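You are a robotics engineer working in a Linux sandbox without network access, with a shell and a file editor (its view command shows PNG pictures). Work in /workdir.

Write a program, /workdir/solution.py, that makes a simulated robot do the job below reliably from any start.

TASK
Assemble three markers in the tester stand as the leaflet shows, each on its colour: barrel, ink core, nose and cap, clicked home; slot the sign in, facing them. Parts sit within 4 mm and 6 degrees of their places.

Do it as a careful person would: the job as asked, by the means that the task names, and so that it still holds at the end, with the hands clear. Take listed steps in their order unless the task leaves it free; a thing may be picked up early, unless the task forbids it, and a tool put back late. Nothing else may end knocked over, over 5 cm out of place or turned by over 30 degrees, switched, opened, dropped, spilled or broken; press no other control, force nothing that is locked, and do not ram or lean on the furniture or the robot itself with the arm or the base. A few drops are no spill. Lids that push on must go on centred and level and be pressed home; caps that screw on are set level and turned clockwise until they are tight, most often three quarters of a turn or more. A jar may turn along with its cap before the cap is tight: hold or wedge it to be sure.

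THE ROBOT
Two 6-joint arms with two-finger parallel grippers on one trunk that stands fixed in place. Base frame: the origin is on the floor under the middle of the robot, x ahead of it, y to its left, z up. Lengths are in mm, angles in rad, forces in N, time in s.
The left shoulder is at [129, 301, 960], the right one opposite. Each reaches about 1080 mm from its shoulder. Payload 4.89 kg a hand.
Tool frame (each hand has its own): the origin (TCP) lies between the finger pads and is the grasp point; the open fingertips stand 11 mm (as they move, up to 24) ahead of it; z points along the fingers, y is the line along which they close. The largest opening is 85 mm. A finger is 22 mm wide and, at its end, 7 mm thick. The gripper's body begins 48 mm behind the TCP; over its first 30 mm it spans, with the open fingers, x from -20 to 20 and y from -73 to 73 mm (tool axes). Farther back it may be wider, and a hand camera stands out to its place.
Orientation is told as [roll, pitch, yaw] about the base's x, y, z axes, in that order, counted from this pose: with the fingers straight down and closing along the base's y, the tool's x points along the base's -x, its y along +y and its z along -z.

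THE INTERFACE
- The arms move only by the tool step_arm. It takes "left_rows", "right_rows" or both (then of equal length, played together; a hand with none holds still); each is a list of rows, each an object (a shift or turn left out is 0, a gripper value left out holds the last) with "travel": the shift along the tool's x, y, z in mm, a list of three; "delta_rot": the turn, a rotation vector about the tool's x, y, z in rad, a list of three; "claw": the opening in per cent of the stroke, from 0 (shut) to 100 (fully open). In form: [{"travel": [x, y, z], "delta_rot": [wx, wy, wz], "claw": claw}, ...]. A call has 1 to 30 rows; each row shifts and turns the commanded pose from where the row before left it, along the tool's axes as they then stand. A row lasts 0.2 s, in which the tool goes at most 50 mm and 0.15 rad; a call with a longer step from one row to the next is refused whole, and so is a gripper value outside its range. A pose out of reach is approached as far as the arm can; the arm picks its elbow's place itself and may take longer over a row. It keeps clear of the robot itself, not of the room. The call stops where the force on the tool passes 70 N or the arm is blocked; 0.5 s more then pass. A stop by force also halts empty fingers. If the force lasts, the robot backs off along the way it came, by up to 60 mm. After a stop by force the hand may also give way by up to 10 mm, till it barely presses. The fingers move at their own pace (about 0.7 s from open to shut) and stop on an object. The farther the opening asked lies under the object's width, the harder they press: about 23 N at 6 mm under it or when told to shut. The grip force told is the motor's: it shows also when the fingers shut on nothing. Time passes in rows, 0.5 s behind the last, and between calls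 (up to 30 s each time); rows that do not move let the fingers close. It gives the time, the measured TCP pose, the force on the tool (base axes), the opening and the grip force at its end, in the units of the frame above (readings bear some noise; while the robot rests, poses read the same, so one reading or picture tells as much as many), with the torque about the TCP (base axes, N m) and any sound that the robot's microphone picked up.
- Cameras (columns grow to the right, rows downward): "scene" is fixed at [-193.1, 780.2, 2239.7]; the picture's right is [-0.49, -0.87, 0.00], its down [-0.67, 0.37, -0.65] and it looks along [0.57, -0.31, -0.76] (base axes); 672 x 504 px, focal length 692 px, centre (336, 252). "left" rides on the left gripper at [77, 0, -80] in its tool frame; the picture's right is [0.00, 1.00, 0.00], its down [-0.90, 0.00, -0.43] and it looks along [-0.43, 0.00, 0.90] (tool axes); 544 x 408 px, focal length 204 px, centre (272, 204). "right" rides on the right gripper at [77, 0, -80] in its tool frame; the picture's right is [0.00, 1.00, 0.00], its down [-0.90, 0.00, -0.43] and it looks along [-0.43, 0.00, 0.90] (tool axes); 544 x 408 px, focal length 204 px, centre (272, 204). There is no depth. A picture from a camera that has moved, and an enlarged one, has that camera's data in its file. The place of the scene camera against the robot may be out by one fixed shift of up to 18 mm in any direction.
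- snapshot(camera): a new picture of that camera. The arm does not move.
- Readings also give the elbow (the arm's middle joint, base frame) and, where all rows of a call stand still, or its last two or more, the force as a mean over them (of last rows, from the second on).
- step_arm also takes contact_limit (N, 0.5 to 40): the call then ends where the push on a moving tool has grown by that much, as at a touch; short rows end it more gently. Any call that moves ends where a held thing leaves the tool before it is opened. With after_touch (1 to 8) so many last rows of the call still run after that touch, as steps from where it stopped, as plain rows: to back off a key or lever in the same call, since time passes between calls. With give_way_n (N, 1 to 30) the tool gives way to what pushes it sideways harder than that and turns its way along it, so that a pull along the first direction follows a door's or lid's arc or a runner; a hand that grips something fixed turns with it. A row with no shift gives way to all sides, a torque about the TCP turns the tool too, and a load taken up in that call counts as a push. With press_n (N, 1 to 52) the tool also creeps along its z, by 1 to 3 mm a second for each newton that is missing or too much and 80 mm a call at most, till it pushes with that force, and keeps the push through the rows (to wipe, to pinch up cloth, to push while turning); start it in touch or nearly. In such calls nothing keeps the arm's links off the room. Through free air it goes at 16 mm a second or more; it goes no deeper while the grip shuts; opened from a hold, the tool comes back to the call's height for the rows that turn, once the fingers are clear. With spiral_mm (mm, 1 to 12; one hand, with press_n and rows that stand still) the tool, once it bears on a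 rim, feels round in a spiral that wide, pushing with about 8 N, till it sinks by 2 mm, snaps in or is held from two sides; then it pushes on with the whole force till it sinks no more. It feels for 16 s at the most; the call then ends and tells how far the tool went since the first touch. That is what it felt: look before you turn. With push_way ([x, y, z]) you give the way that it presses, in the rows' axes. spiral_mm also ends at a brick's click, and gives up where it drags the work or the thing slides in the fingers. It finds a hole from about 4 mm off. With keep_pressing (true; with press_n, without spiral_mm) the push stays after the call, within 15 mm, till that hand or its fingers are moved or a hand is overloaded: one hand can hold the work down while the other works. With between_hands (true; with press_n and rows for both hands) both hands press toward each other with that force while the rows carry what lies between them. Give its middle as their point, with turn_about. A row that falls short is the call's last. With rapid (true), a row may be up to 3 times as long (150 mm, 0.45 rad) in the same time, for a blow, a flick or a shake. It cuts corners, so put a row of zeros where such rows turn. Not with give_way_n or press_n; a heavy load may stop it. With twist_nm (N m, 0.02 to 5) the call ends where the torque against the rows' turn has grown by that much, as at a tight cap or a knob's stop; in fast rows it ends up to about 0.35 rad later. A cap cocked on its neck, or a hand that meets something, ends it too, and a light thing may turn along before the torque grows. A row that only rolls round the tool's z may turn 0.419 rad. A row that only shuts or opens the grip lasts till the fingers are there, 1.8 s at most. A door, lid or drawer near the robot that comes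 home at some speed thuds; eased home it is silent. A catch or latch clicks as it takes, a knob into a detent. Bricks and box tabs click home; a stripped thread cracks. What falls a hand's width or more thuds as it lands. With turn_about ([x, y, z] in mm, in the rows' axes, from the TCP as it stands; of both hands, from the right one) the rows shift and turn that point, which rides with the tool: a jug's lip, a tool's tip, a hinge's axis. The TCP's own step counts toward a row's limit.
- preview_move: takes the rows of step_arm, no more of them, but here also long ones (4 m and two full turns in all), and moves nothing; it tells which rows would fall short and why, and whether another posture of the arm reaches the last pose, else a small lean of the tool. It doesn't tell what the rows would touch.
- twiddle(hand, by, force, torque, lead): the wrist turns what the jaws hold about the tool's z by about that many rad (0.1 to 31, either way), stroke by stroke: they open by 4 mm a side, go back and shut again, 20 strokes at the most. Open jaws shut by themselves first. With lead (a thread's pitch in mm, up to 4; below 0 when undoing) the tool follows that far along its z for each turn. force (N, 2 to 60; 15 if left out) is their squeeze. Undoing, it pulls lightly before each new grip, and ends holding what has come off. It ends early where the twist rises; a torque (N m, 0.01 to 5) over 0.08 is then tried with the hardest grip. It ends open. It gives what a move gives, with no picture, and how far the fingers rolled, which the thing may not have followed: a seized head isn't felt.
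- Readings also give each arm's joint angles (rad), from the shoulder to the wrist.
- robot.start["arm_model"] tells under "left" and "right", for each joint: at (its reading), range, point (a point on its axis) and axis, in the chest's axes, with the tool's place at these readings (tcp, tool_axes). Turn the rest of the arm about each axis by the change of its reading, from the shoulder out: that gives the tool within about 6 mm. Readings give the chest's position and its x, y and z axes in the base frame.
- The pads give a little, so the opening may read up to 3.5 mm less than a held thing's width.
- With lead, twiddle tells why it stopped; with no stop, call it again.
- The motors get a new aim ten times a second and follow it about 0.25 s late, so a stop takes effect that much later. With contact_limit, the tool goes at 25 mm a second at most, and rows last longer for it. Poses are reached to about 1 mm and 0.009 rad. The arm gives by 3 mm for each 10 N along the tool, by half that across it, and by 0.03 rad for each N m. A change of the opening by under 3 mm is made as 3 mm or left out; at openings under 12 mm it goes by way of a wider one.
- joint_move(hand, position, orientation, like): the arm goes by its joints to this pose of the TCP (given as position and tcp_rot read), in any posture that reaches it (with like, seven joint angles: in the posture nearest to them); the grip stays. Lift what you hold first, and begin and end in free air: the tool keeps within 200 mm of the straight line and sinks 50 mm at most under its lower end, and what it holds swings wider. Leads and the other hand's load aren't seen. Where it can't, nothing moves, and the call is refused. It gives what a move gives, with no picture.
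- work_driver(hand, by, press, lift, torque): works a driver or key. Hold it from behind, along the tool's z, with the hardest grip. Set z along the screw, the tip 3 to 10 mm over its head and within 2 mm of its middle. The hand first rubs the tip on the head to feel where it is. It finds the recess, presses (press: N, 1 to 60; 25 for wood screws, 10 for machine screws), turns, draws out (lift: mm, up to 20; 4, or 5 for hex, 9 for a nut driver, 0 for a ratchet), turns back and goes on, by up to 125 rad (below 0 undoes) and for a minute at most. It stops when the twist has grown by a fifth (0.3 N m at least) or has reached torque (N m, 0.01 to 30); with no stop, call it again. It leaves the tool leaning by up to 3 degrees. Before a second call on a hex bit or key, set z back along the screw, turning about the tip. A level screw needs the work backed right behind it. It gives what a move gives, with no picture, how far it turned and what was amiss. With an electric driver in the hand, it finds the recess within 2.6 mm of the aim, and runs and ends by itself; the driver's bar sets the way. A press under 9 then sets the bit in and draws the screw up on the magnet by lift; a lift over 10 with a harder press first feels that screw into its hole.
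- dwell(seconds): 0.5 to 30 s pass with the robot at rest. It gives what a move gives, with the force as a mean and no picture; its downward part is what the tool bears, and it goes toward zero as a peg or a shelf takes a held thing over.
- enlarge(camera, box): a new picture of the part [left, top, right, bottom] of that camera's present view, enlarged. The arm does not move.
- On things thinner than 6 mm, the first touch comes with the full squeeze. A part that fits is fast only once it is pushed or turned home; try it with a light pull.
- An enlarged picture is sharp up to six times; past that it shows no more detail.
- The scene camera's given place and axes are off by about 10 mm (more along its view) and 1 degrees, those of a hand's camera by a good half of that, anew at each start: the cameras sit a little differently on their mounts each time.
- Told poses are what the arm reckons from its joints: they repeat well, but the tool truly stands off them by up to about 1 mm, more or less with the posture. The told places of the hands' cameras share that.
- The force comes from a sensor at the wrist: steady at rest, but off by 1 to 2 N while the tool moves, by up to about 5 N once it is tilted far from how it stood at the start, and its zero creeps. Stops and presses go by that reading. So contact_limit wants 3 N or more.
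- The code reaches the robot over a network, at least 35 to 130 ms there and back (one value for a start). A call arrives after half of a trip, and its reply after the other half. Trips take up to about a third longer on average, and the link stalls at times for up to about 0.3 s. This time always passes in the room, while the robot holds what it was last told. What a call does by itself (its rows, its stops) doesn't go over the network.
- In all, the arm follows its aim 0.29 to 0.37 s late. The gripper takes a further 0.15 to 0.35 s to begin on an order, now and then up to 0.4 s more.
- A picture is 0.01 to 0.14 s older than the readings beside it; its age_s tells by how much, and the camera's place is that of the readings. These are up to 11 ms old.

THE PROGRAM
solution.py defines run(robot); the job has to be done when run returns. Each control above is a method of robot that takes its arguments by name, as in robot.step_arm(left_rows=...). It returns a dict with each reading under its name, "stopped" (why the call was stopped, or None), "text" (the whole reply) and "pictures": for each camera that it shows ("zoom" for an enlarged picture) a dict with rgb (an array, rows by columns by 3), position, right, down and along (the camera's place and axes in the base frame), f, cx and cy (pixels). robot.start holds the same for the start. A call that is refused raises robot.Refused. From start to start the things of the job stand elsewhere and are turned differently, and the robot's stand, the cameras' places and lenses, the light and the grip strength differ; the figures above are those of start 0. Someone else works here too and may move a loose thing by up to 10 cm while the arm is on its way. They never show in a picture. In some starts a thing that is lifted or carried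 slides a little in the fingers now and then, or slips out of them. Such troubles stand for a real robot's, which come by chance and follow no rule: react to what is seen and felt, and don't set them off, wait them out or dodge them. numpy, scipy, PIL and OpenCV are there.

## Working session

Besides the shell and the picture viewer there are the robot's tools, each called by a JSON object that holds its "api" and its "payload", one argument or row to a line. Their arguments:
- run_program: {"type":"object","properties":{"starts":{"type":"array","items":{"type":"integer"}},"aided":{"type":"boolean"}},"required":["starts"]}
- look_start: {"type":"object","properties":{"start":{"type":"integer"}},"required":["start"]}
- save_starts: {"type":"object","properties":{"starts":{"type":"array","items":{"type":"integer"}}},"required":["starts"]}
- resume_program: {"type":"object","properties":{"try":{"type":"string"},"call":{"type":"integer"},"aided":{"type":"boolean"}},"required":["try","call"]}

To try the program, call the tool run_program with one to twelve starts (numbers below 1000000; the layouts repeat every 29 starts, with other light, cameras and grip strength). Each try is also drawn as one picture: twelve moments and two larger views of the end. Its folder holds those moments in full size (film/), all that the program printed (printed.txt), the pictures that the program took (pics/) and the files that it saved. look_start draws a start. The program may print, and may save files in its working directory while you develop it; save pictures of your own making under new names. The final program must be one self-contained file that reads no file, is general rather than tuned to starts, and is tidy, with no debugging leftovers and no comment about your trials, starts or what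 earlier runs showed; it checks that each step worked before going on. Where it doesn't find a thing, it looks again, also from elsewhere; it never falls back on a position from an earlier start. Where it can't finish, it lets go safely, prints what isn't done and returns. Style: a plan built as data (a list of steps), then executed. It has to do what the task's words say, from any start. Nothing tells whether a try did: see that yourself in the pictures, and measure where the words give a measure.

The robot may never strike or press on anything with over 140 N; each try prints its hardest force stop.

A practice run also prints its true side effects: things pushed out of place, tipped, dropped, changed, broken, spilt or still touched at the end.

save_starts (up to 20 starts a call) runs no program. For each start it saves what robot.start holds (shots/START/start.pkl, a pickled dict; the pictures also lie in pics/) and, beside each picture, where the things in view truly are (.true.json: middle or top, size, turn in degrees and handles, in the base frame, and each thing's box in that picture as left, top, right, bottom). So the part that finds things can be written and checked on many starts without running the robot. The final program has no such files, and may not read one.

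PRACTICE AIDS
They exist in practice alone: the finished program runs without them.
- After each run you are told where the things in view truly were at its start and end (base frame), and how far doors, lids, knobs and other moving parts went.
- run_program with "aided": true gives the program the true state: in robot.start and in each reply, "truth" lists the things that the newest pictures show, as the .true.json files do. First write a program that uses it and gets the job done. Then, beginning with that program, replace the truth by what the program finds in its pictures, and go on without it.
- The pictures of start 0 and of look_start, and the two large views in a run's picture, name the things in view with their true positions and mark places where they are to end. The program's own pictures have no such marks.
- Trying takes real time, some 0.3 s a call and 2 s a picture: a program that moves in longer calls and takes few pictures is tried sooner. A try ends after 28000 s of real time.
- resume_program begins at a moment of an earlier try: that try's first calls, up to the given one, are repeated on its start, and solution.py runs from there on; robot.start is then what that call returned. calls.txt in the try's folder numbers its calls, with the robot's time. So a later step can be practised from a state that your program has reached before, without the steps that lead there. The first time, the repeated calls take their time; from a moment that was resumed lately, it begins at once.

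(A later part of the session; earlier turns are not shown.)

```bash
cd /workdir; cat src/d_job.py
```

```text
# ------------------------------------------------------------------ the job

# Heights of the tool point over the stand's top: clear of the sign, and for looking round.
CRUISE, LOOKOUT = 185, 250
# Parts are carried along a lane before the stand, their feet just clear of the racks and pegs.
LANE, LOW = -65, -9
# Where to look for the stand, from the left shoulder, and for other things, from the stand.
STAND_LOOKOUTS = [(600, -120, 100), (720, -120, 100), (600, -400, 100), (600, 160, 100), (400, -120, 100)]
KIT_LOOKOUTS = [(-90, 240), (-90, -240), (-90, 0), (-230, 150), (-230, -150), (40, 200), (40, -200),
                (-90, 450), (-90, -450), (-330, 0)]
# From where to look at a loose part, in pairs: so far beyond it, and so far to either side.
CLOSE_LOOKOUTS = [(-10, 120), (60, 60)]
# Turns round a thing from which to look at it, since glare may hide it from one side.
SWINGS = (0, 0.6, -0.6)
# Views of the rings for the camera's mount: turn of the tool, distance, shift along the row.
MOUNT_VIEWS = [((0, 0, 0), 280, 110), ((0, 0, 0), 280, -110), ((0, 0, 0), 190, 0),
               ((0, 0, 1.4), 200, 0), ((0, 0, -1.4), 200, 0), ((0, -0.4, 0), 190, 0),
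               ((0.25, 0, 0), 190, 0)]
# Where to try in turn when a part does not go in at the place that was measured.
NUDGES = [(0, 0), (0, 0), (0.9, 0), (-0.9, 0), (0, 0.9), (0, -0.9), (1.8, 0), (-1.8, 0),
          (1.2, 1.2), (-1.2, -1.2), (1.2, -1.2), (-1.2, 1.2)]
# The same for the sign: across the slot, and towards its end.
SIGN_NUDGES = [(0, 0), (0, 1), (0, 0), (0.6, 1), (-0.6, 1), (0, 2), (1.2, 1), (-1.2, 1), (0, 0)]
# The height of the sign's foot while it is carried, the way it goes between two looks at it,
# and the tool's slants to choose from.
SIGN_CARRIED, SIGN_LEG, SIGN_SLANTS = 12, 34, np.arange(0.1, 0.45, 0.05)
SIGN_LIFT = SIGN_CARRIED - SIGN_STORED
# For loose parts: the free middle of the board, from the stand; the height from which the
# fingers feel their way down; and the angles to try between the tool and the part's axis.
CLEARING, APPROACH = -115, 50
LEANS = (0, 0.2, 0.4, 0.6, 0.8, 0.95, 1.2, np.pi / 2, 1.95, 2.35)

# A direct grip is one in which the part can be seated without being laid down again.
Grip = namedtuple('Grip', 'part tool opening direct')


class Job:
    def __init__(self, robot):
        self.hand, self.spare_hand = Hand(robot, 'left'), Hand(robot, 'right')
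        self.stand = None                       # the stand's pose
        self.places = {}                        # each ring's place along the stand
        self.fitted = {colour: [] for colour in COLOURS}
        self.overviews = []
        self.hold = None                        # the held thing's pose in the tool's axes
        self.taken_at = None                    # the tool's pose when it was taken
        self.slid = False                       # whether the sign has moved in the fingers
        self.emptied = []                       # the poses in which stored parts stood

    # -------------------------------------------------------------- looking round

    def level(self, height):
        return self.stand.origin[2] + height

    def at_level(self, pose, height):
        return pose.shifted((self.level(height) - pose.origin[2]) * UP)

    def place(self, colour):
        return self.stand @ offset(y=self.places[colour])

    def at_stand(self, point):
        """Whether a point lies on the stand or right behind it."""
        x, y, _ = self.stand.local(point)
        return x > -STAND_FRONT and abs(y) < STAND_HALF_LENGTH + 25

    def travel(self, pose, opening=None):
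        """Go to a pose by way of a height that clears the kit."""
        self.hand.rise(min(self.level(CRUISE), pose.origin[2]))
        self.hand.move(pose, opening=opening)

    def overview(self, point, swing=0, slant=0.35):
        """A wide, slanting picture of a point's surroundings, which is also kept."""
        frame = self.stand.frame @ turned(swing * UP) @ turned(-slant * Y) @ FINGERS_DOWN
        self.travel(self.hand.reachable(self.hand.aimed(point, frame, 380, rise=0.2)),
                    None if self.hold else STROKE)
        self.overviews = [self.hand.look(point, 150)] + self.overviews[:3]
        return self.overviews[0]

    def look_round(self, near=None, count=None):
        """Wide pictures of the table, one by one; from a point outwards if one is given."""
        points = [self.stand.at((x, y, -30)) for x, y in KIT_LOOKOUTS]
        if near is not None:
            points = [near] + sorted(points, key=lambda point: np.linalg.norm(point - near))
        return map(self.overview, points[:count])

    def spot_stand(self, view, height):
        """Take the stand's pose from a view, if three places stand in a row in it."""
        options = [[pose.origin for score, pose
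                    in search(view, colour, station(self.fitted[colour]), height, [np.eye(3)])[:4]
                    if score > 0.45] for colour in COLOURS]
        for rings in map(np.array, product(*options)):
            middle = rings.mean(0)
            frame = frame_of(UP, np.linalg.svd(rings - middle)[2][0])
            if frame[:, 0] @ (middle - self.hand.shoulder) < 0:
                frame = frame @ turned(np.pi * UP)
            across, along, _ = ((rings - middle) @ frame).T
            if np.abs(across).max() < 4 and np.abs(np.sort(along) / RING_PITCH - [-1, 0, 1]).max() < 0.12:
                if self.stand is None:
                    eye = view.camera.origin
                    middle = eye + (middle - eye) * 2 * RING_PITCH / np.ptp(along)
                self.stand = Pose(middle, frame)
                self.places = dict(zip(COLOURS, np.round(along / RING_PITCH) * RING_PITCH))
                return True
        return False

    def find_stand_again(self):
        for view in self.look_round(self.stand.origin):
            if self.spot_stand(view, self.level(0)):
                return
        raise Trouble('the stand is not to be seen')

    def measure_place(self, colour):
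        """The pose of what stands in a place, with the stand's pose brought up to date."""
        shape, guess = station(self.fitted[colour]), self.place(colour)
        top = max(corners[:, 2].max() for corners, _ in shape)
        view = self.hand.look(guess.at([0 * UP, top * UP]), 26)
        for shift in product((0, -4, 4), repeat=2):
            ring, share = refine([view], colour, shape, guess @ offset(*shift), (4, 4, 0), spans=(3, 2, 1),
                                 using=lambda p: np.hypot(p[:, 0], p[:, 1]) > RING_OUTER - 1)
            if share > 0.7:
                break
        else:
            return None
        self.stand = self.stand.shifted(ring.origin - guess.origin)
        if not self.fitted[colour]:
            return ring
        return refine([view], colour, shape, ring, (0.6, 0.6, 0.3), (0.01, 0.01, 0),
                      using=lambda p: p[:, 2] > 35, spans=(2.5, 1))[0]

    # -------------------------------------------------------------- getting ready

    def park(self):
        """Take the right hand out of the way."""
        spare = self.spare_hand
        spare.move(Pose(spare.shoulder + [390, -30, 140], FINGERS_DOWN))

    def find_stand(self):
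        hand = self.hand
        for spot in STAND_LOOKOUTS:
            hand.rise(hand.shoulder[2] + spot[2])
            hand.move(Pose(hand.shoulder + spot, FINGERS_DOWN), opening=STROKE)
            ahead = hand.pose.origin + [120, 0, -260]
            view = hand.look(ahead, 200)
            if any(self.spot_stand(view, view.camera.origin[2] - depth)
                   for depth in (340, 290, 400, 250, 470)):
                return
        raise Trouble('the stand is not to be seen')

    def calibrate(self):
        """Find how the camera sits on the hand, and the stand's exact pose with it."""
        hand = self.hand
        for _ in range(3):
            views = []
            for turn, distance, shift in MOUNT_VIEWS:
                frame = self.stand.frame @ turned(turn) @ FINGERS_DOWN
                hand.move(hand.reachable(hand.aimed(self.stand.at(shift * Y), frame, distance)))
                views.append(hand.look(self.stand.origin, 85))
            error, stand, scatter = solve_mount(views, self.stand, self.places)
            if scatter < 0.6:
                hand.mount, self.stand = hand.mount @ error, stand
                return
            self.find_stand_again()
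        raise Trouble('the views of the rings do not agree')

    # -------------------------------------------------------------- markers

    def spot_part(self, view, part, colour):
        """The places at which a view seems to show this part standing, the likeliest first."""
        matches = {kind.name: search(view, colour, cut(kind.shape, kind.hidden),
                                     self.level(kind.stored), [self.stand.frame])
                   for kind in PARTS if abs(kind.length - part.length) < 15}
        return [pose for score, pose in matches[part.name]
                if score > 0.55 and not self.at_stand(pose.origin) and not any(
                    rival > score and np.linalg.norm(other.origin - pose.origin) < 35
                    for found in matches.values() for rival, other in found)]

    def hover_height(self, part):
        """The height of a part's foot over its place at which the camera sees both."""
        return max(part.entry + 35, 55)

    def pace(self, part):
        """The step per row at which a part is carried: the more slender, the slower."""
        return 0.8 * part.width

    def reaches_place(self, part, colour, grip):
        """Whether a part held with the tool at this pose in its axes gets over its place."""
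        hover = self.place(colour) @ offset(x=8, z=self.hover_height(part))
        return self.hand.stretch(hover @ grip) < EASY_STRETCH

    def grip_for(self, part, pose, colour):
        """The tool's pose in a stored part's axes, leaning as little as the reach allows."""
        for lean in np.arange(0, 0.75, 0.05):
            frame = turned(-lean * Y) @ FINGERS_DOWN
            grip = Pose(np.array([-15 * np.sin(lean), 0, part.tips + tip_drop(frame)]), frame)
            if (self.reaches_place(part, colour, grip)
                    and self.hand.stretch(self.at_level(pose @ grip, CRUISE)) < EASY_STRETCH):
                return grip
        return None

    def close_on(self, part, pose, tool):
        """Go down round a part and grip it; returns whether it is held."""
        hand, opening = self.hand, self.hand.opening
        if not hand.feel(tool, limit=6, step=5):
            return False
        hand.settle(tool, tolerance=0.7)
        hand.grip(0)
        if abs(hand.opening - part.width) > 3.5:
            hand.grip(opening)
            return False
        self.hold, self.taken_at = tool.inverse() @ pose, tool
        return True

    def take(self, part, colour, pose):
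        """Take a stored part after two closer looks; returns whether it is held."""
        hand = self.hand
        grip = self.grip_for(part, pose, colour)
        if grip is None:
            return False
        hand.rise(self.level(CRUISE))
        for height, margin in ((CRUISE, 50), (part.stored + part.length + TIP_AHEAD + 16, 38)):
            hand.move(self.at_level(pose @ grip, height), opening=part.width + 20)
            view, before = hand.look(pose.at(0.6 * part.length * UP), margin), pose
            pose, share = refine([view], colour, cut(part.shape, part.hidden), pose, (4, 4, 0.3),
                                 (0.003, 0.003, 0), part.length * UP,
                                 using=lambda p: p[:, 2] > 1.2 * part.hidden - 1)
            if share < 0.65:
                return False
        return np.linalg.norm(pose.origin - before.origin) < 1.5 and self.close_on(part, pose, pose @ grip)

    def come_before(self, part, colour, *feet):
        """Take the held part, by way of these places of its foot, up to the front of its place."""
        feet += ((LANE, self.places[colour], self.hover_height(part)),)
        self.hand.move(*(self.stand @ offset(*foot) @ self.hold.inverse() for foot in feet),
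                       step=self.pace(part))

    def carry(self, part, colour):
        """Lift a part off its rack or peg and take it low over the board to the stand."""
        side = np.sign(self.stand.local(self.hand.pose.origin)[1])
        self.hand.move(self.hand.pose.shifted((LOW - self.foot_height()) * UP), step=10)
        self.come_before(part, colour, (LANE, side * (STAND_HALF_LENGTH + 25), LOW),
                         (LANE, self.places[colour], LOW))

    def fetch_stored(self, part, colour):
        """Bring a part from its rack or peg, seen in the wide pictures at hand or in new ones."""
        store = self.stand.at((-90, 240 * np.sign(part.row), -30))
        views = (self.overview(store, swing) for swing in SWINGS)
        for view in chain(self.overviews, views, self.look_round(count=3)):
            for pose in self.spot_part(view, part, colour):
                if self.take(part, colour, pose):
                    self.emptied.append(self.taken_at @ self.hold)
                    self.carry(part, colour)
                    return True
        return False

    # -------------------------------------------------------------- loose parts

    def match_obscured(self, views, part, colour):
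        """The (match, pose) pairs of a part in the spots where its outline does not show whole.

        It may stand before the dot of its colour, stick askew in its place or be back in its rack.
        """
        before_dot = self.place(colour) @ offset(-STAND_FRONT - part.width / 2 - 2, 0, BOARD)
        matches = [match_loose(views, colour, part.shape, before_dot, lambda p: p[:, 0] < 0, standing=True)]
        if part.hidden:
            shape = cut(part.shape, part.hidden)
            askew = [self.place(colour) @ offset(z=part.entry - 6, turn=tilt * turned(heading * UP) @ X)
                     for tilt in (0.15, 0.33) for heading in np.arange(12) * np.pi / 6]
            askew.sort(key=lambda guess: -sum(cover(view, colour, shape, guess) for view in views))
            matches += [match_loose(views, colour, shape, guess, lambda p: p[:, 2] > part.hidden + 3)
                        for guess in askew[:3] + self.emptied[-1:]]
        return matches

    def may_rest(self, part, colour, pose):
        """Whether a loose part can be in a pose: neither in the board nor in its own marker."""
        x, y, z = self.place(colour).local(pose.at(part.length / 2 * UP))
        ends = pose.at([0 * UP, part.length * UP])
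        return self.clearance(ends, np.array(BLOCKS[:1])) > -5 and (np.hypot(x, y) > 10 or z > part.entry)

    def measure_loose(self, part, colour, point, lookout):
        """The pose of a part that lies or stands anyhow near a point, or None."""
        hand, views = self.hand, []
        hand.rise(self.level(CRUISE))
        for side in (-1, 1):
            above = Pose(point, self.stand.frame) @ offset(lookout[0], side * lookout[1])
< truncated lines 284-573 >
...s > snaps:
                return True
            if force:
                self.push_home(part, colour, excess, force)
        raise Trouble('it does not click home')

    def fit(self, part, colour):
        """Fetch one part and seat it in the place of its colour."""
        hand, near = self.hand, self.stand.at((CLEARING, 0, BOARD))
        if colour == COLOURS[0]:
            self.overviews = []
        for attempt in range(12):
            try:
                if attempt or not self.fetch_stored(part, colour):
                    self.fetch_loose(part, colour, near)
                snaps = hand.snaps
                self.insert(part, colour)
            except Lost:
                print(f'The {colour} {part.name} slipped out of the fingers.')
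                snaps = hand.snaps
                self.let_go(part.width + 20)
            near = self.at_level(hand.pose, BOARD).origin
            if np.hypot(*self.place(colour).local(near)[:2]) < 40 and self.is_home(part, colour, snaps):
                self.fitted[colour].append(part)
                return
        raise Trouble('it does not stay in its place')

    def survey(self):
        """Check that the markers stand in their places, and take the stand's heading from them."""
        for _ in range(2):
            self.travel(self.stand @ Pose(np.array([-40.0, 0, CRUISE - 25]), FINGERS_DOWN), STROKE)
            rings = [self.place(colour).origin for colour in sorted(COLOURS, key=self.places.get)
                     if self.measure_place(colour)]
            if len(rings) == len(COLOURS):
                frame = frame_of(UP, rings[-1] - rings[0])
                if np.linalg.norm(turn_between(self.stand.frame, frame)) > 0.005:
                    self.stand = Pose(self.stand.origin, frame)
                self.stand = Pose(rings[1], self.stand.frame)
                return
            self.find_stand_again()
        raise Trouble('the three markers are not to be made out')

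    # -------------------------------------------------------------- the sign

    def measure_sign(self, guess):
        """The sign's pose from two views of its yellow panel, or None."""
        middle, views = guess.at(SIGN_MIDDLE), []
        for swing in (0.45, -0.45):
            frame = guess.frame @ turned(swing * UP) @ turned(-0.55 * Y) @ FINGERS_DOWN
            self.travel(self.hand.reachable(self.hand.aimed(middle, frame, 320, rise=0.25)), STROKE)
            views.append(self.hand.look(middle, 85))
        pose, share = refine(views, 'yellow', SIGN_PANEL, guess, (10, 10, 10), (0.01, 0.1, 0.1),
                             SIGN_MIDDLE, spans=(12, 6, 3, 1))
        return pose if share > 0.5 else None

    def spot_sign(self, view, height, leans):
        """The sign's pose, if a view shows it with its foot at this height; else None."""
        frames = [self.stand.frame @ turned(yaw * UP) @ turned(-lean * Y)
                  for yaw, lean in product((0, -0.2, 0.2, -0.4, 0.4), leans)]
        matches = search(view, 'yellow', SIGN_PANEL, self.level(height), frames, (0, 0.05, 0.3))
        return self.measure_sign(matches[0][1]) if matches and matches[0][0] > 0.45 else None

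    def find_sign(self):
        """The sign's pose in its holder or, after a slip, leaning on the markers."""
        at_holder, at_markers = self.stand.at((50, 200, 20)), self.stand.at((20, 0, 70))
        for swing in SWINGS:
            pose = (self.spot_sign(self.overview(at_holder, swing), SIGN_STORED, (0,))
                    or self.spot_sign(self.overview(at_markers, swing, 0.8), 0, (0.25, 0.45)))
            if pose:
                return pose
        for view in self.look_round(at_holder):
            pose = self.spot_sign(view, SIGN_STORED, (0,))
            if pose:
                return pose
        raise Trouble('it is nowhere to be seen standing')

    def slot(self):
        """The left end of the slot."""
        return self.stand @ offset(SLOT_BEHIND, SLOT_LENGTH / 2)

    def grip_sign(self, pose):
        """Shut the fingers on the sign, which stands in this pose; the pads square it up."""
        self.hand.grip(0)
        self.check_held(SIGN_THICKNESS)
        held, in_plane = self.hand.pose.inverse() @ pose, np.array([1, 0, 1])
        self.hold = Pose(held.origin * in_plane,
                         frame_of(held.frame[:, 2] * in_plane, held.frame[:, 1] * in_plane))
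        self.slid = False

    def grip_for_sign(self, pose):
        """The tool's pose at the sign's upper left corner, slanting and leaning to suit the reach."""
        stretch, corner = self.hand.stretch, offset(0, -20, SIGN_HEIGHT - 35)
        lifted, over_slot = pose @ offset(z=SIGN_LIFT), self.slot() @ offset(turn=-0.02 * Y)
        slant = min((Pose(np.zeros(3), turned(-angle * X) @ frame_of(-UP, X)) for angle in SIGN_SLANTS),
                    key=lambda slant: max(stretch(at @ corner @ slant) for at in (lifted, over_slot)))
        grips = [corner @ offset(turn=-lean * Y) @ slant for lean in (0, 0.04, 0.08)]
        return next((grip for grip in grips if stretch(lifted @ grip) < FULL_STRETCH - 5), grips[-1])

    def reach_round_sign(self):
        """Bring the open fingers round the sign's corner; returns the sign's pose."""
        hand = self.hand
        for _ in range(3):
            pose = self.find_sign()
            grip = self.grip_for_sign(pose)
            above = pose @ offset(0, -70, 75) @ grip
            hand.move(hand.reachable(pose @ offset(-40, -70, 80) @ grip), opening=34)
            hand.move(above)
            if hand.feel(pose @ grip, limit=5, step=5):
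                hand.settle(pose @ grip, tolerance=0.4)
                return pose
            hand.move(above, step=10)
        raise Trouble('the fingers do not get round it')

    def watch_sign(self, guess):
        """The sign's pose in the plane of a guess, as the right hand's camera sees it, or None."""
        view, middle = self.spare_hand.look(guess.at(SIGN_MIDDLE), 130), offset(*SIGN_MIDDLE)
        starts = [guess @ middle @ offset(0, y, z, turn=roll * X) @ middle.inverse() for y, z, roll
                  in product(range(-30, 76, 15), range(-45, 31, 15), np.arange(-2, 4) * 0.15)]
        starts.sort(key=lambda start: -cover(view, 'yellow', SIGN_PANEL, start))
        pose, share = max((refine([view], 'yellow', SIGN_PANEL, start, (0, 10, 10), (0.1, 0, 0), SIGN_MIDDLE,
                                  spans=(12, 6, 3, 1.5)) for start in [guess] + starts[:8]),
                          key=lambda fit: fit[1])
        return pose if share > 0.45 else None

    def post_watch(self, pose):
        """Point the right hand's camera at the sign's way, and true it on the sign in this pose."""
        spare = self.spare_hand
        frame = self.stand.frame @ turned(0.7 * UP) @ turned(-0.8 * Y) @ FINGERS_DOWN
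        spare.move(spare.aimed(self.slot().at(60 * UP), frame, 620, rise=0.1))
        seen = self.watch_sign(pose)
        if seen:
            spare.mount = spare.pose.inverse() @ pose @ seen.inverse() @ spare.pose @ spare.mount

    def track_sign(self):
        """Bring the hold up to date if the sign has slid; returns the height of its lowest corner."""
        self.check_held(SIGN_THICKNESS)
        pose = self.hand.pose @ self.hold
        seen = self.watch_sign(pose)
        if seen and foot_shift(pose, seen) > 5:
            pose, self.hold, self.slid = seen, self.hand.pose.inverse() @ seen, True
        return pose.at(SIGN_FOOT)[:, 2].min() - self.level(0)

    def regrip_sign(self, standing):
        """Set the sign down in a pose, so that it levels itself, and take it by its corner anew."""
        hand = self.hand
        hand.feel(standing.shifted(-10 * UP) @ self.hold.inverse(), step=2)
        hand.grip(13)
        hand.feel(standing @ self.grip_for_sign(standing), step=5)
        self.grip_sign(standing)

    def lift_sign(self):
        """Take the sign and draw it up until its foot is clear of the holder."""
        hand, pose = self.hand, self.reach_round_sign()
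        self.post_watch(pose)
        self.grip_sign(pose)
        self.taken_at = hand.pose
        for _ in range(4):
            hand.move(hand.pose.shifted(SIGN_LIFT * pose.frame[:, 2]), step=8)
            if self.track_sign() > HOLDER + 2:
                return
            self.regrip_sign(pose)
        raise Trouble('it does not come out of its holder')

    def before_slot(self, height):
        """The sign's pose just before the slot, with its foot at a height."""
        return self.slot() @ offset(-14, -3, height, turn=-0.04 * Y)

    def carry_sign(self):
        """Take the sign before the slot in short legs, with a look at it after each."""
        hand = self.hand
        for _ in range(16):
            lowest = self.track_sign()
            hand.rise(hand.pose.origin[2] + SIGN_CARRIED - lowest, step=8)
            goal = hand.reachable(self.before_slot(SIGN_CARRIED) @ self.hold.inverse())
            way = foot_shift(hand.pose @ self.hold, goal @ self.hold)
            if way < 4:
                return
            hand.feel(hand.pose.towards(goal, min(SIGN_LEG / way, 1)), step=5)
        raise Trouble('its way to the slot is barred')

    def measure_corner(self, view, guess):
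        """The held sign's pose, from its left edge across and from the end of its foot along."""
        across = {'shift': (2, 0, 0), 'spans': (3, 1),
                  'using': lambda p: (p[:, 1] > -0.1) & (abs(p[:, 2] - 15) < 14)}
        along = {'shift': (0, 20, 0), 'spans': (12, 2),
                 'using': lambda p: (p[:, 1] > -0.1) & (p[:, 2] < 0.1)}
        for aside in (0, -12, 12):
            pose, _ = refine([view], 'white', SIGN, guess @ offset(y=aside), **across)
            pose, foot_share = refine([view], 'white', SIGN, pose, **along)
            pose, edge_share = refine([view], 'white', SIGN, pose, **across)
            if min(foot_share, edge_share) > 0.55:
                return pose
        return guess

    def hover_sign(self):
        """Hold the sign before the slot and measure both; returns the slot's left end."""
        hand = self.hand
        self.carry_sign()
        view, guess = hand.look(self.slot().at((-7, 0, 0)), 34), hand.pose @ self.hold
        slot, share = refine([view], 'black', SLOT, self.slot(), (3, 3, 0), spans=(3, 1.5, 1),
                             using=lambda p: p[:, 1] > -20)
        sign = self.measure_corner(view, guess)
        self.hold, self.slid = hand.pose.inverse() @ sign, self.slid or foot_shift(guess, sign) > 2.5
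        return slot if share > 0.5 else self.slot()

    def lower_sign(self, slot):
        """Dip the left corner into the slot, draw it to the end, level the sign and sink it."""
        hand = self.hand

        def tool(inside, height, roll):
            return slot @ offset(0, -inside, height, turn=(-roll, -0.02, 0)) @ self.hold.inverse()

        hand.settle(tool(2.5, 2, 0.05), self.hold, tolerance=0.25)
        way = [(2.5, -4, 0.05), (0.2, -4, 0.05), (0.2, -6, 0), (0.4, -SLOT_DEPTH - 1.5, 0)]
        for inside, height, roll in way:
            hand.feel(tool(inside, height, roll), limit=4, step=2, about=self.hold)
            self.check_held(SIGN_THICKNESS)
            if self.foot_height() > height + (4 if height < -10 else 2):
                self.track_sign()
                return foot_shift(hand.pose @ self.hold, slot @ offset(z=-SLOT_DEPTH)) < 6
        return True

    def insert_sign(self):
        for attempt, nudge in enumerate(SIGN_NUDGES):
            slot = self.hover_sign()
            if self.slid or attempt % 3 == 2:
                self.regrip_sign(self.before_slot(0))
                slot = self.hover_sign()
            if self.lower_sign(slot @ offset(*nudge)):
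                return
        raise Trouble('it does not go into the slot')

    def slot_sign(self):
        """Bring the sign from its holder and sink it into the slot, its face towards the markers."""
        hand = self.hand
        for _ in range(6):
            try:
                if self.hold is None:
                    self.lift_sign()
                self.insert_sign()
            except Lost:
                print('The sign slipped in the fingers.')
                hand.grip(0)
                if hand.opening > 0.6 * SIGN_THICKNESS:
                    continue
            self.let_go(25)
            hand.move(hand.reachable(hand.pose @ offset(z=-30)), step=15)
            hand.move(hand.reachable(hand.pose.shifted(45 * UP)), step=15)
            self.park()
            home = self.slot() @ offset(z=-SLOT_DEPTH)
            pose = self.measure_sign(home)
            if pose and np.linalg.norm(pose.origin - home.origin) < 4:
                return
        raise Trouble('it does not stay in the slot')

    # -------------------------------------------------------------- the end

    def put_down(self):
        """Set what is still held down where it was taken, and open the fingers."""
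        hand = self.hand
        if self.hold is None:
            return
        height = max(self.level(CRUISE), self.taken_at.origin[2])
        hand.move(hand.reachable(hand.pose.shifted(max(height - hand.pose.origin[2], 0) * UP)), step=15)
        hand.move(hand.reachable(self.taken_at.shifted((height - self.taken_at.origin[2]) * UP)), step=15)
        hand.feel(self.taken_at, step=5)
        self.let_go(hand.opening + 20)

    def withdraw(self):
        hand = self.hand
        if self.stand is not None:
            hand.move(hand.reachable(self.at_level(hand.pose, LOOKOUT)))
            back = Pose(self.stand.at((-250, 0, LOOKOUT)), self.stand.frame @ FINGERS_DOWN)
            hand.move(hand.reachable(back), opening=STROKE)


# ------------------------------------------------------------------ the plan

Step = namedtuple('Step', 'what action arguments', defaults=((),))

PLAN = [
    Step('park the right hand', Job.park),
    Step('find the stand', Job.find_stand),
    Step('calibrate the camera on the rings', Job.calibrate),
    *(Step(f'fit the {colour} {part.name}', Job.fit, (part, colour))
      for part in PARTS for colour in COLOURS),
    Step('check the markers', Job.survey),
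    Step('slot the sign in', Job.slot_sign),
]

# These follow the plan, however far it has got.
CLOSING = [
    Step('put down what is held', Job.put_down),
    Step('park the right hand', Job.park),
    Step('take the left hand clear', Job.withdraw),
]


def succeeds(step, job, robot):
    try:
        step.action(job, *step.arguments)
    except (Trouble, robot.Refused) as trouble:
        print(f'Could not {step.what}: {trouble}.')
        return False
    return True


def run(robot):
    job = Job(robot)
    undone = list(dropwhile(lambda step: succeeds(step, job, robot), PLAN))
    for step in CLOSING:
        succeeds(step, job, robot)
    print('Not done: ' + '; '.join(step.what for step in undone) + '.' if undone else 'All steps done.')
```

```bash
cd /workdir; sed -n 280,575p src/d_job.py
```

```text
        hand, views = self.hand, []
        hand.rise(self.level(CRUISE))
        for side in (-1, 1):
            above = Pose(point, self.stand.frame) @ offset(lookout[0], side * lookout[1])
            above = self.at_level(above @ Pose(np.zeros(3), FINGERS_DOWN), CRUISE + 20)
            hand.move(hand.reachable(above), opening=STROKE)
            views.append(hand.look([point, point + (part.length + 30) * UP], 85))
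        cells = point + np.moveaxis(np.mgrid[-90:90:3, -90:90:3, -21:130:3], 0, -1)
        x, y, z = np.moveaxis(self.place(colour).local(cells), -1, 0)
        cells[(np.hypot(x, y) < RING_OUTER + 2) & (z < part.entry + 12)] = np.nan
        for match, pose in (best_first(search_loose(views, colour, part.shape, cells))
                            + best_first(self.match_obscured(views, part, colour))):
            if match > 0.55 and self.may_rest(part, colour, pose):
                upright_cap = part is CAP and abs(pose.frame[2, 2]) > 0.7
                if upright_cap and mouth_light(views, end_over_end(CAP, pose)) < mouth_light(views, pose):
                    return match_loose(views, colour, CAP.shape, end_over_end(CAP, pose))[1]
                return pose
        return None

    def find_loose(self, part, colour, near):
        """The pose of a part that is neither stored nor in its place, sought from a point outwards."""
        height = self.level(BOARD + 10)
        for lookout in CLOSE_LOOKOUTS:
            tried = []
            for view in self.look_round(near):
                points = [view.at_height(spot, height) for spot in view.spots(colour, height, 150)]
                points = [point for point in points
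                          if all(np.linalg.norm(point - other) > 25 for other in tried)]
                for point in sorted(points, key=lambda point: np.linalg.norm(point - near))[:4]:
                    tried.append(point)
                    pose = self.measure_loose(part, colour, point, lookout)
                    if pose:
                        return pose
        raise Trouble('it is nowhere to be seen')

    def obstacles(self, middle):
        """Blocks round all that stands on the table now, but for the part with this middle."""
        vacant = [(middle, 10)] + [(pose.origin, 35) for pose in self.emptied]
        standing = [(0, self.places[colour], part.seat + part.length)
                    for colour in COLOURS for part in self.fitted[colour]]
        standing += [(x, part.row, part.stored + part.length) for x, part in product(STORES, PARTS)
                     if all(np.linalg.norm(self.stand.local(point)[:2] - [x, part.row]) > radius
                            for point, radius in vacant)]
        return np.array(BLOCKS + [(x - 12, x + 12, y - 12, y + 12, top) for x, y, top in standing])

    def clearance(self, points, blocks):
        """How far the lowest of these points lies over the table and the blocks on it."""
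        (x, y, z), (x0, x1, y0, y1, top) = self.stand.local(points).T, blocks.T[..., None]
        over = (x0 - 2 < x) & (x < x1 + 2) & (y0 - 2 < y) & (y < y1 + 2)
        return (z - np.where(over, top, TABLE).max(0)).min()

    def clear_grip(self, point, frame, opening, blocks, aside=0):
        """The tool's pose with a point between its pads and the hand clear of the blocks, or None."""
        tips, rest = hand_points(opening)
        tool = Pose(point - frame @ [aside, 0, 12], frame)
        tool = tool.shifted(max(1.5 - self.clearance(tool.at(tips), blocks), 0) * UP)
        aside, _, deep = tool.local(point)
        if abs(aside) > 9.5 or deep > 22 or self.clearance(tool.at(rest), blocks) < 1:
            return None
        stretch = max(self.hand.stretch(tool.shifted(rise * UP)) for rise in (0, APPROACH))
        return tool if stretch <= FULL_STRETCH else None

    def loose_grips(self, part, colour, pose):
        """The ways to grip a loose part, the best first."""
        axis, blocks, grips = pose.frame[:, 2], self.obstacles(pose.at(part.length / 2 * UP)), []
        level = np.cross(UP, axis) if abs(axis[2]) < 0.99 else self.stand.frame[:, 1]
        in_open = abs(self.stand.local(pose.at(waist(part) * UP))[1]) < 75
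        for lean, spin, flip in product(LEANS, np.arange(24) * np.pi / 12, (0, np.pi)):
            spun = Pose(pose.origin, frame_of(axis, level) @ turned(spin * UP))
            frame = spun.frame @ turned(-lean * Y) @ FINGERS_DOWN @ turned(flip * UP)
            slant, facing = np.arccos(np.clip(-frame[2, 2], -1, 1)), frame[:, 1] @ self.stand.frame[:, 1]
            if slant > 0.95 or abs(frame[2, 1]) > 0.3 or facing < -0.75:
                continue
            best = part.tips - 1.5 + 12 * abs(np.cos(lean)) + FINGER_HALF_WIDTH * np.sin(lean)
            heights = [best] + [part.length / 2, 5, min(part.length - 5, part.ledge + 4)] * (lean > 0.7)
            for height, gap, aside in product(heights, (12, 6), (0, 5, -5)):
                tool = self.clear_grip(spun.at(height * UP), frame, part.width + gap, blocks, aside)
                if tool is None:
                    continue
                direct = (height == best and not flip and lean < 1
                          and self.reaches_place(part, colour, spun.inverse() @ tool))
                if direct or lean > 0.7:
                    cost = (slant + 0.5 * lean * direct + 3 * abs(frame[2, 1]) - 0.2 * facing - gap / 12
                            + abs(height - best) / 100 + abs(aside) / 10
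                            - 2 * (direct and (in_open or slant < 0.45)))
                    grips.append((-cost, Grip(spun, tool, part.width + gap, direct)))
                    break
        return [grip for _, grip in best_first(grips)]

    def come_over(self, tool, opening):
        """Bring the hand from above to a little over a low pose."""
        hand = self.hand
        hand.move(hand.reachable(self.at_level(tool, CRUISE)), opening=opening)
        hand.move(tool.shifted(APPROACH * UP), step=25)

    def shove(self, part, pose):
        """Push a part that the fingers cannot get round by one end, out towards the open board."""
        hand, middle = self.hand, pose.at(part.length / 2 * UP)
        blocks, shoves = self.obstacles(middle), []
        outwards = unit((self.stand.at((CLEARING, 0, 0)) - middle) * [1, 1, 0])
        axis = pose.frame[:, 2] if abs(pose.frame[2, 2]) < 0.9 else self.stand.frame[:, 1]
        for sense, lean, aside in product((1, -1), (0, 0.2, 0.4, 0.6), (0, 4, 8)):
            along = sense * unit(axis * [1, 1, 0])
            across = unit(outwards - along * (along @ outwards))
            closing = along * np.sign(along @ self.stand.frame[:, 1])
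            frame = frame_of(-np.cos(lean) * UP - np.sin(lean) * across, closing)
            start = middle - (part.length / 2 + 18) * along + aside * across
            way = 60 * along + 20 * across
            tool = self.clear_grip(start, frame, 0, blocks)
            if tool and all(self.clear_grip(start + share * way, frame, 0, blocks)
                            for share in (0.3, 0.6, 1)):
                shoves.append((way @ outwards / 100 - lean - aside / 20, tool, way))
        if not shoves:
            raise Trouble('it lies where the fingers cannot get at it')
        _, tool, way = best_first(shoves)[0]
        self.come_over(tool, 0)
        if hand.feel(tool, limit=6, step=5):
            hand.feel(tool.shifted(way), limit=6, step=4)
        hand.move(hand.pose.shifted(APPROACH * UP), step=10)

    def lies_as_seen(self, part, colour, pose):
        """Whether a look from close by still finds a part in this pose."""
        view = self.hand.look(pose.at([0 * UP, part.length * UP]), 22)
        return refine([view], colour, part.shape, pose, (1, 1, 1), (0.02, 0.02, 0), part.length / 2 * UP,
                      spans=(2.5, 1.5, 1))[1] > 0.4

    def bring_to_clearing(self, frame):
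        """Lift what is held, take it over the free middle of the board and turn the tool there."""
        hand = self.hand
        x, y, _ = self.stand.local(hand.pose.origin)
        height = 70 if x < -STAND_FRONT and abs(y) < STAND_HALF_LENGTH + 35 else CRUISE
        hand.move(hand.pose.shifted(25 * UP), step=10)
        over = self.stand.at((CLEARING, 0, height))
        hand.move(hand.reachable(self.at_level(hand.pose, height)), Pose(over, hand.pose.frame),
                  Pose(over, frame), step=25)

    def lay_down(self, part):
        """Lay the held part on the board, square to the stand; returns where its foot lies."""
        hand = self.hand
        middle = self.stand @ offset(CLEARING, 0, BOARD + part.width / 2)
        poses = [middle @ offset(turn=heading * UP) @ offset(-waist(part), turn=np.pi / 2 * Y)
                 for heading in (np.pi / 2, -np.pi / 2)]
        tool = min((pose @ self.hold.inverse() for pose in poses),
                   key=lambda tool: np.linalg.norm(turn_between(hand.pose.frame, tool.frame)))
        self.bring_to_clearing(tool.frame)
        hand.move(tool.shifted(20 * UP), step=20)
        hand.feel(tool.shifted(-3 * UP))
        foot = hand.pose.at(self.hold.origin)
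        self.let_go(part.width + 12)
        hand.move(hand.pose.shifted(40 * UP), step=10)
        return foot

    def fetch_loose(self, part, colour, near):
        """Pick a part up from wherever it has come to rest, and bring it upright to the stand."""
        hand, misses = self.hand, 0
        for _ in range(20):
            pose = self.find_loose(part, colour, near)
            if part is CORE:
                pose = min(pose, end_over_end(part, pose), key=lambda p: np.linalg.norm(p.origin - near))
            near, grips = pose.origin, self.loose_grips(part, colour, pose)
            if misses >= min(len(grips), 3):
                self.shove(part, pose)
                misses = 0
                continue
            grip = grips[misses]
            self.come_over(grip.tool, grip.opening)
            if not (self.lies_as_seen(part, colour, pose) and self.close_on(part, grip.part, grip.tool)):
                hand.move(grip.tool.shifted(APPROACH * UP), step=10)
                misses += 1
            elif grip.direct:
                self.bring_to_clearing(self.stand.frame @ self.hold.frame.T)
                self.come_before(part, colour)
                return
            else:
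                near, misses = self.lay_down(part), 0
        raise Trouble('the fingers do not get hold of it')

    # -------------------------------------------------------------- seating parts

    def check_held(self, width):
        if self.hand.opening < 0.6 * width:
            raise Lost('the fingers are empty')

    def let_go(self, opening):
        self.hold = None
        self.hand.grip(opening)

    def measure_hold(self, part, colour):
        """Bring the part's pose in the fingers up to date."""
        self.check_held(part.width)
        guess, pivot = self.hand.pose @ self.hold, waist(part) * UP
        view = self.hand.look(guess.at([0 * UP, part.length * UP]), 22)

        def in_the_light(points):
            _, y, z = self.hold.at(points).T
            return (np.abs(y) < 0.4 * part.width) | (z > TIP_AHEAD - 6)

        pose, share = refine([view], colour, part.shape, guess, (3, 2, 3), (0.02, 0.02, 0), pivot,
                             in_the_light)
        if share < 0.7:
            for drop, tilt in product((0, 10), (-0.3, -0.1, 0.1, 0.3)):
                start = guess @ offset(z=pivot[2] - drop, turn=tilt * Y) @ offset(z=-pivot[2])
                other, other_share = refine([view], colour, part.shape, start, (8, 2, 10), (0.04, 0.2, 0),
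                                            pivot, in_the_light, spans=(8, 4, 2, 1))
                if other_share > share + 0.1:
                    pose, share = other, other_share
        self.hold = self.hand.pose.inverse() @ pose

    def foot_height(self):
        return self.hand.pose.at(self.hold.origin)[2] - self.level(0)

    def hover(self, part, colour):
        """Hold the part over its place and measure both; returns the point of entry."""
        for _ in range(3):
            tool = self.place(colour) @ offset(x=8, z=self.hover_height(part)) @ self.hold.inverse()
            self.hand.rise(tool.origin[2])
            self.hand.move(tool, step=self.pace(part))
            self.measure_hold(part, colour)
            target = self.measure_place(colour)
            if target:
                return Pose(target.at(part.entry * UP), self.stand.frame)
            self.find_stand_again()
            self.come_before(part, colour)
        raise Trouble('its place in the stand is not to be made out')

    def lower_in(self, part, entry):
        """Lower the part from a point of entry; returns whether it went all the way."""
        hand = self.hand
        hand.settle(entry.shifted(2.5 * UP) @ self.hold.inverse(), self.hold)
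        tips = hand.pose.origin[2] - tip_drop(hand.pose.frame) - self.level(self.foot_height())
        goal = part.seat - 1.5 if part.click else max(part.seat - 1.5, part.entry + 2.5 - tips)
        for force in (0, 8):
            if force:
                hand.press(force, rows=4)
            hand.feel(hand.pose.shifted(min(goal - self.foot_height(), -0.1) * UP))
            self.check_held(part.width)
            if self.foot_height() < goal + 5:
                return True
        return False

    def insert(self, part, colour):
        """Put the held part into its place, press it on if it clicks, and let it go."""
        snaps = self.hand.snaps
        for nudge in NUDGES:
            if self.lower_in(part, self.hover(part, colour) @ offset(*nudge)):
                break
        else:
            raise Trouble('it does not go into its place')
        if part.click and self.hand.snaps == snaps:
            self.hand.press(part.click)
        self.let_go(part.width + 20)

    def push_home(self, part, colour, excess, force):
        """Press with the fingertips on a part that sits too high in its place."""
        hand = self.hand
        foot = self.place(colour) @ offset(z=part.seat + excess)
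        above, at_ledge = (foot @ Pose((height + TIP_AHEAD) * UP, FINGERS_DOWN)
                           for height in (part.length + 15, part.ledge + 4))
        hand.move(above, opening=part.width + 10)
        hand.settle(above)
        if hand.feel(at_ledge):
            hand.grip(0)
            hand.press(force, rows=14)
            hand.grip(part.width + 20)
        hand.move(above, step=10)

    def excess(self, part, colour):
        """How far slanting looks show the part over its seat, or None if it is not there."""
        hand = self.hand
        before = [p for p in self.fitted[colour] if p is not part]
        shape, top = station(before + [part]), part.seat + part.length
        hand.rise(self.level(max(top, part.entry + part.length - 20) + 20 + TIP_AHEAD))
        for swing in SWINGS[:2]:
            place = self.place(colour) @ offset(turn=swing * UP)
            hand.move(place @ Pose(np.array([-40, 0, top + 20 + TIP_AHEAD]), FINGERS_DOWN), opening=STROKE)
            view = hand.look(place.at([0 * UP, top * UP]), 28)
            below, _ = refine([view], colour, shape, place, (3, 3, 0),
                              using=lambda p: abs(p[:, 2] - 41) < 6 if before else p[:, 2] < 0.015)
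            for raised in (0, 8, 16) if part.click else (0,):
                pose, share = refine([view], colour, shape, below @ offset(z=raised), (0.05, 1, 10),
                                     using=lambda p: p[:, 2] > max(part.entry + 3, top - 15),
                                     spans=(5, 2, 1))
                excess = pose.origin[2] - below.origin[2]
                if share > 0.7 and excess > -3.5:
                    return excess
        return None

    def is_home(self, part, colour, snaps):
        """Whether the part is in its place, after pushing it on if it has not yet clicked."""
        for force in (part.click + 4, part.click + 12, None):
            excess = self.excess(part, colour)
            if excess is None or not part.click:
                return excess is not None and excess < 3.5
            if excess < 3.5 and self.hand.snaps > snaps:
                return True
            if force:
```

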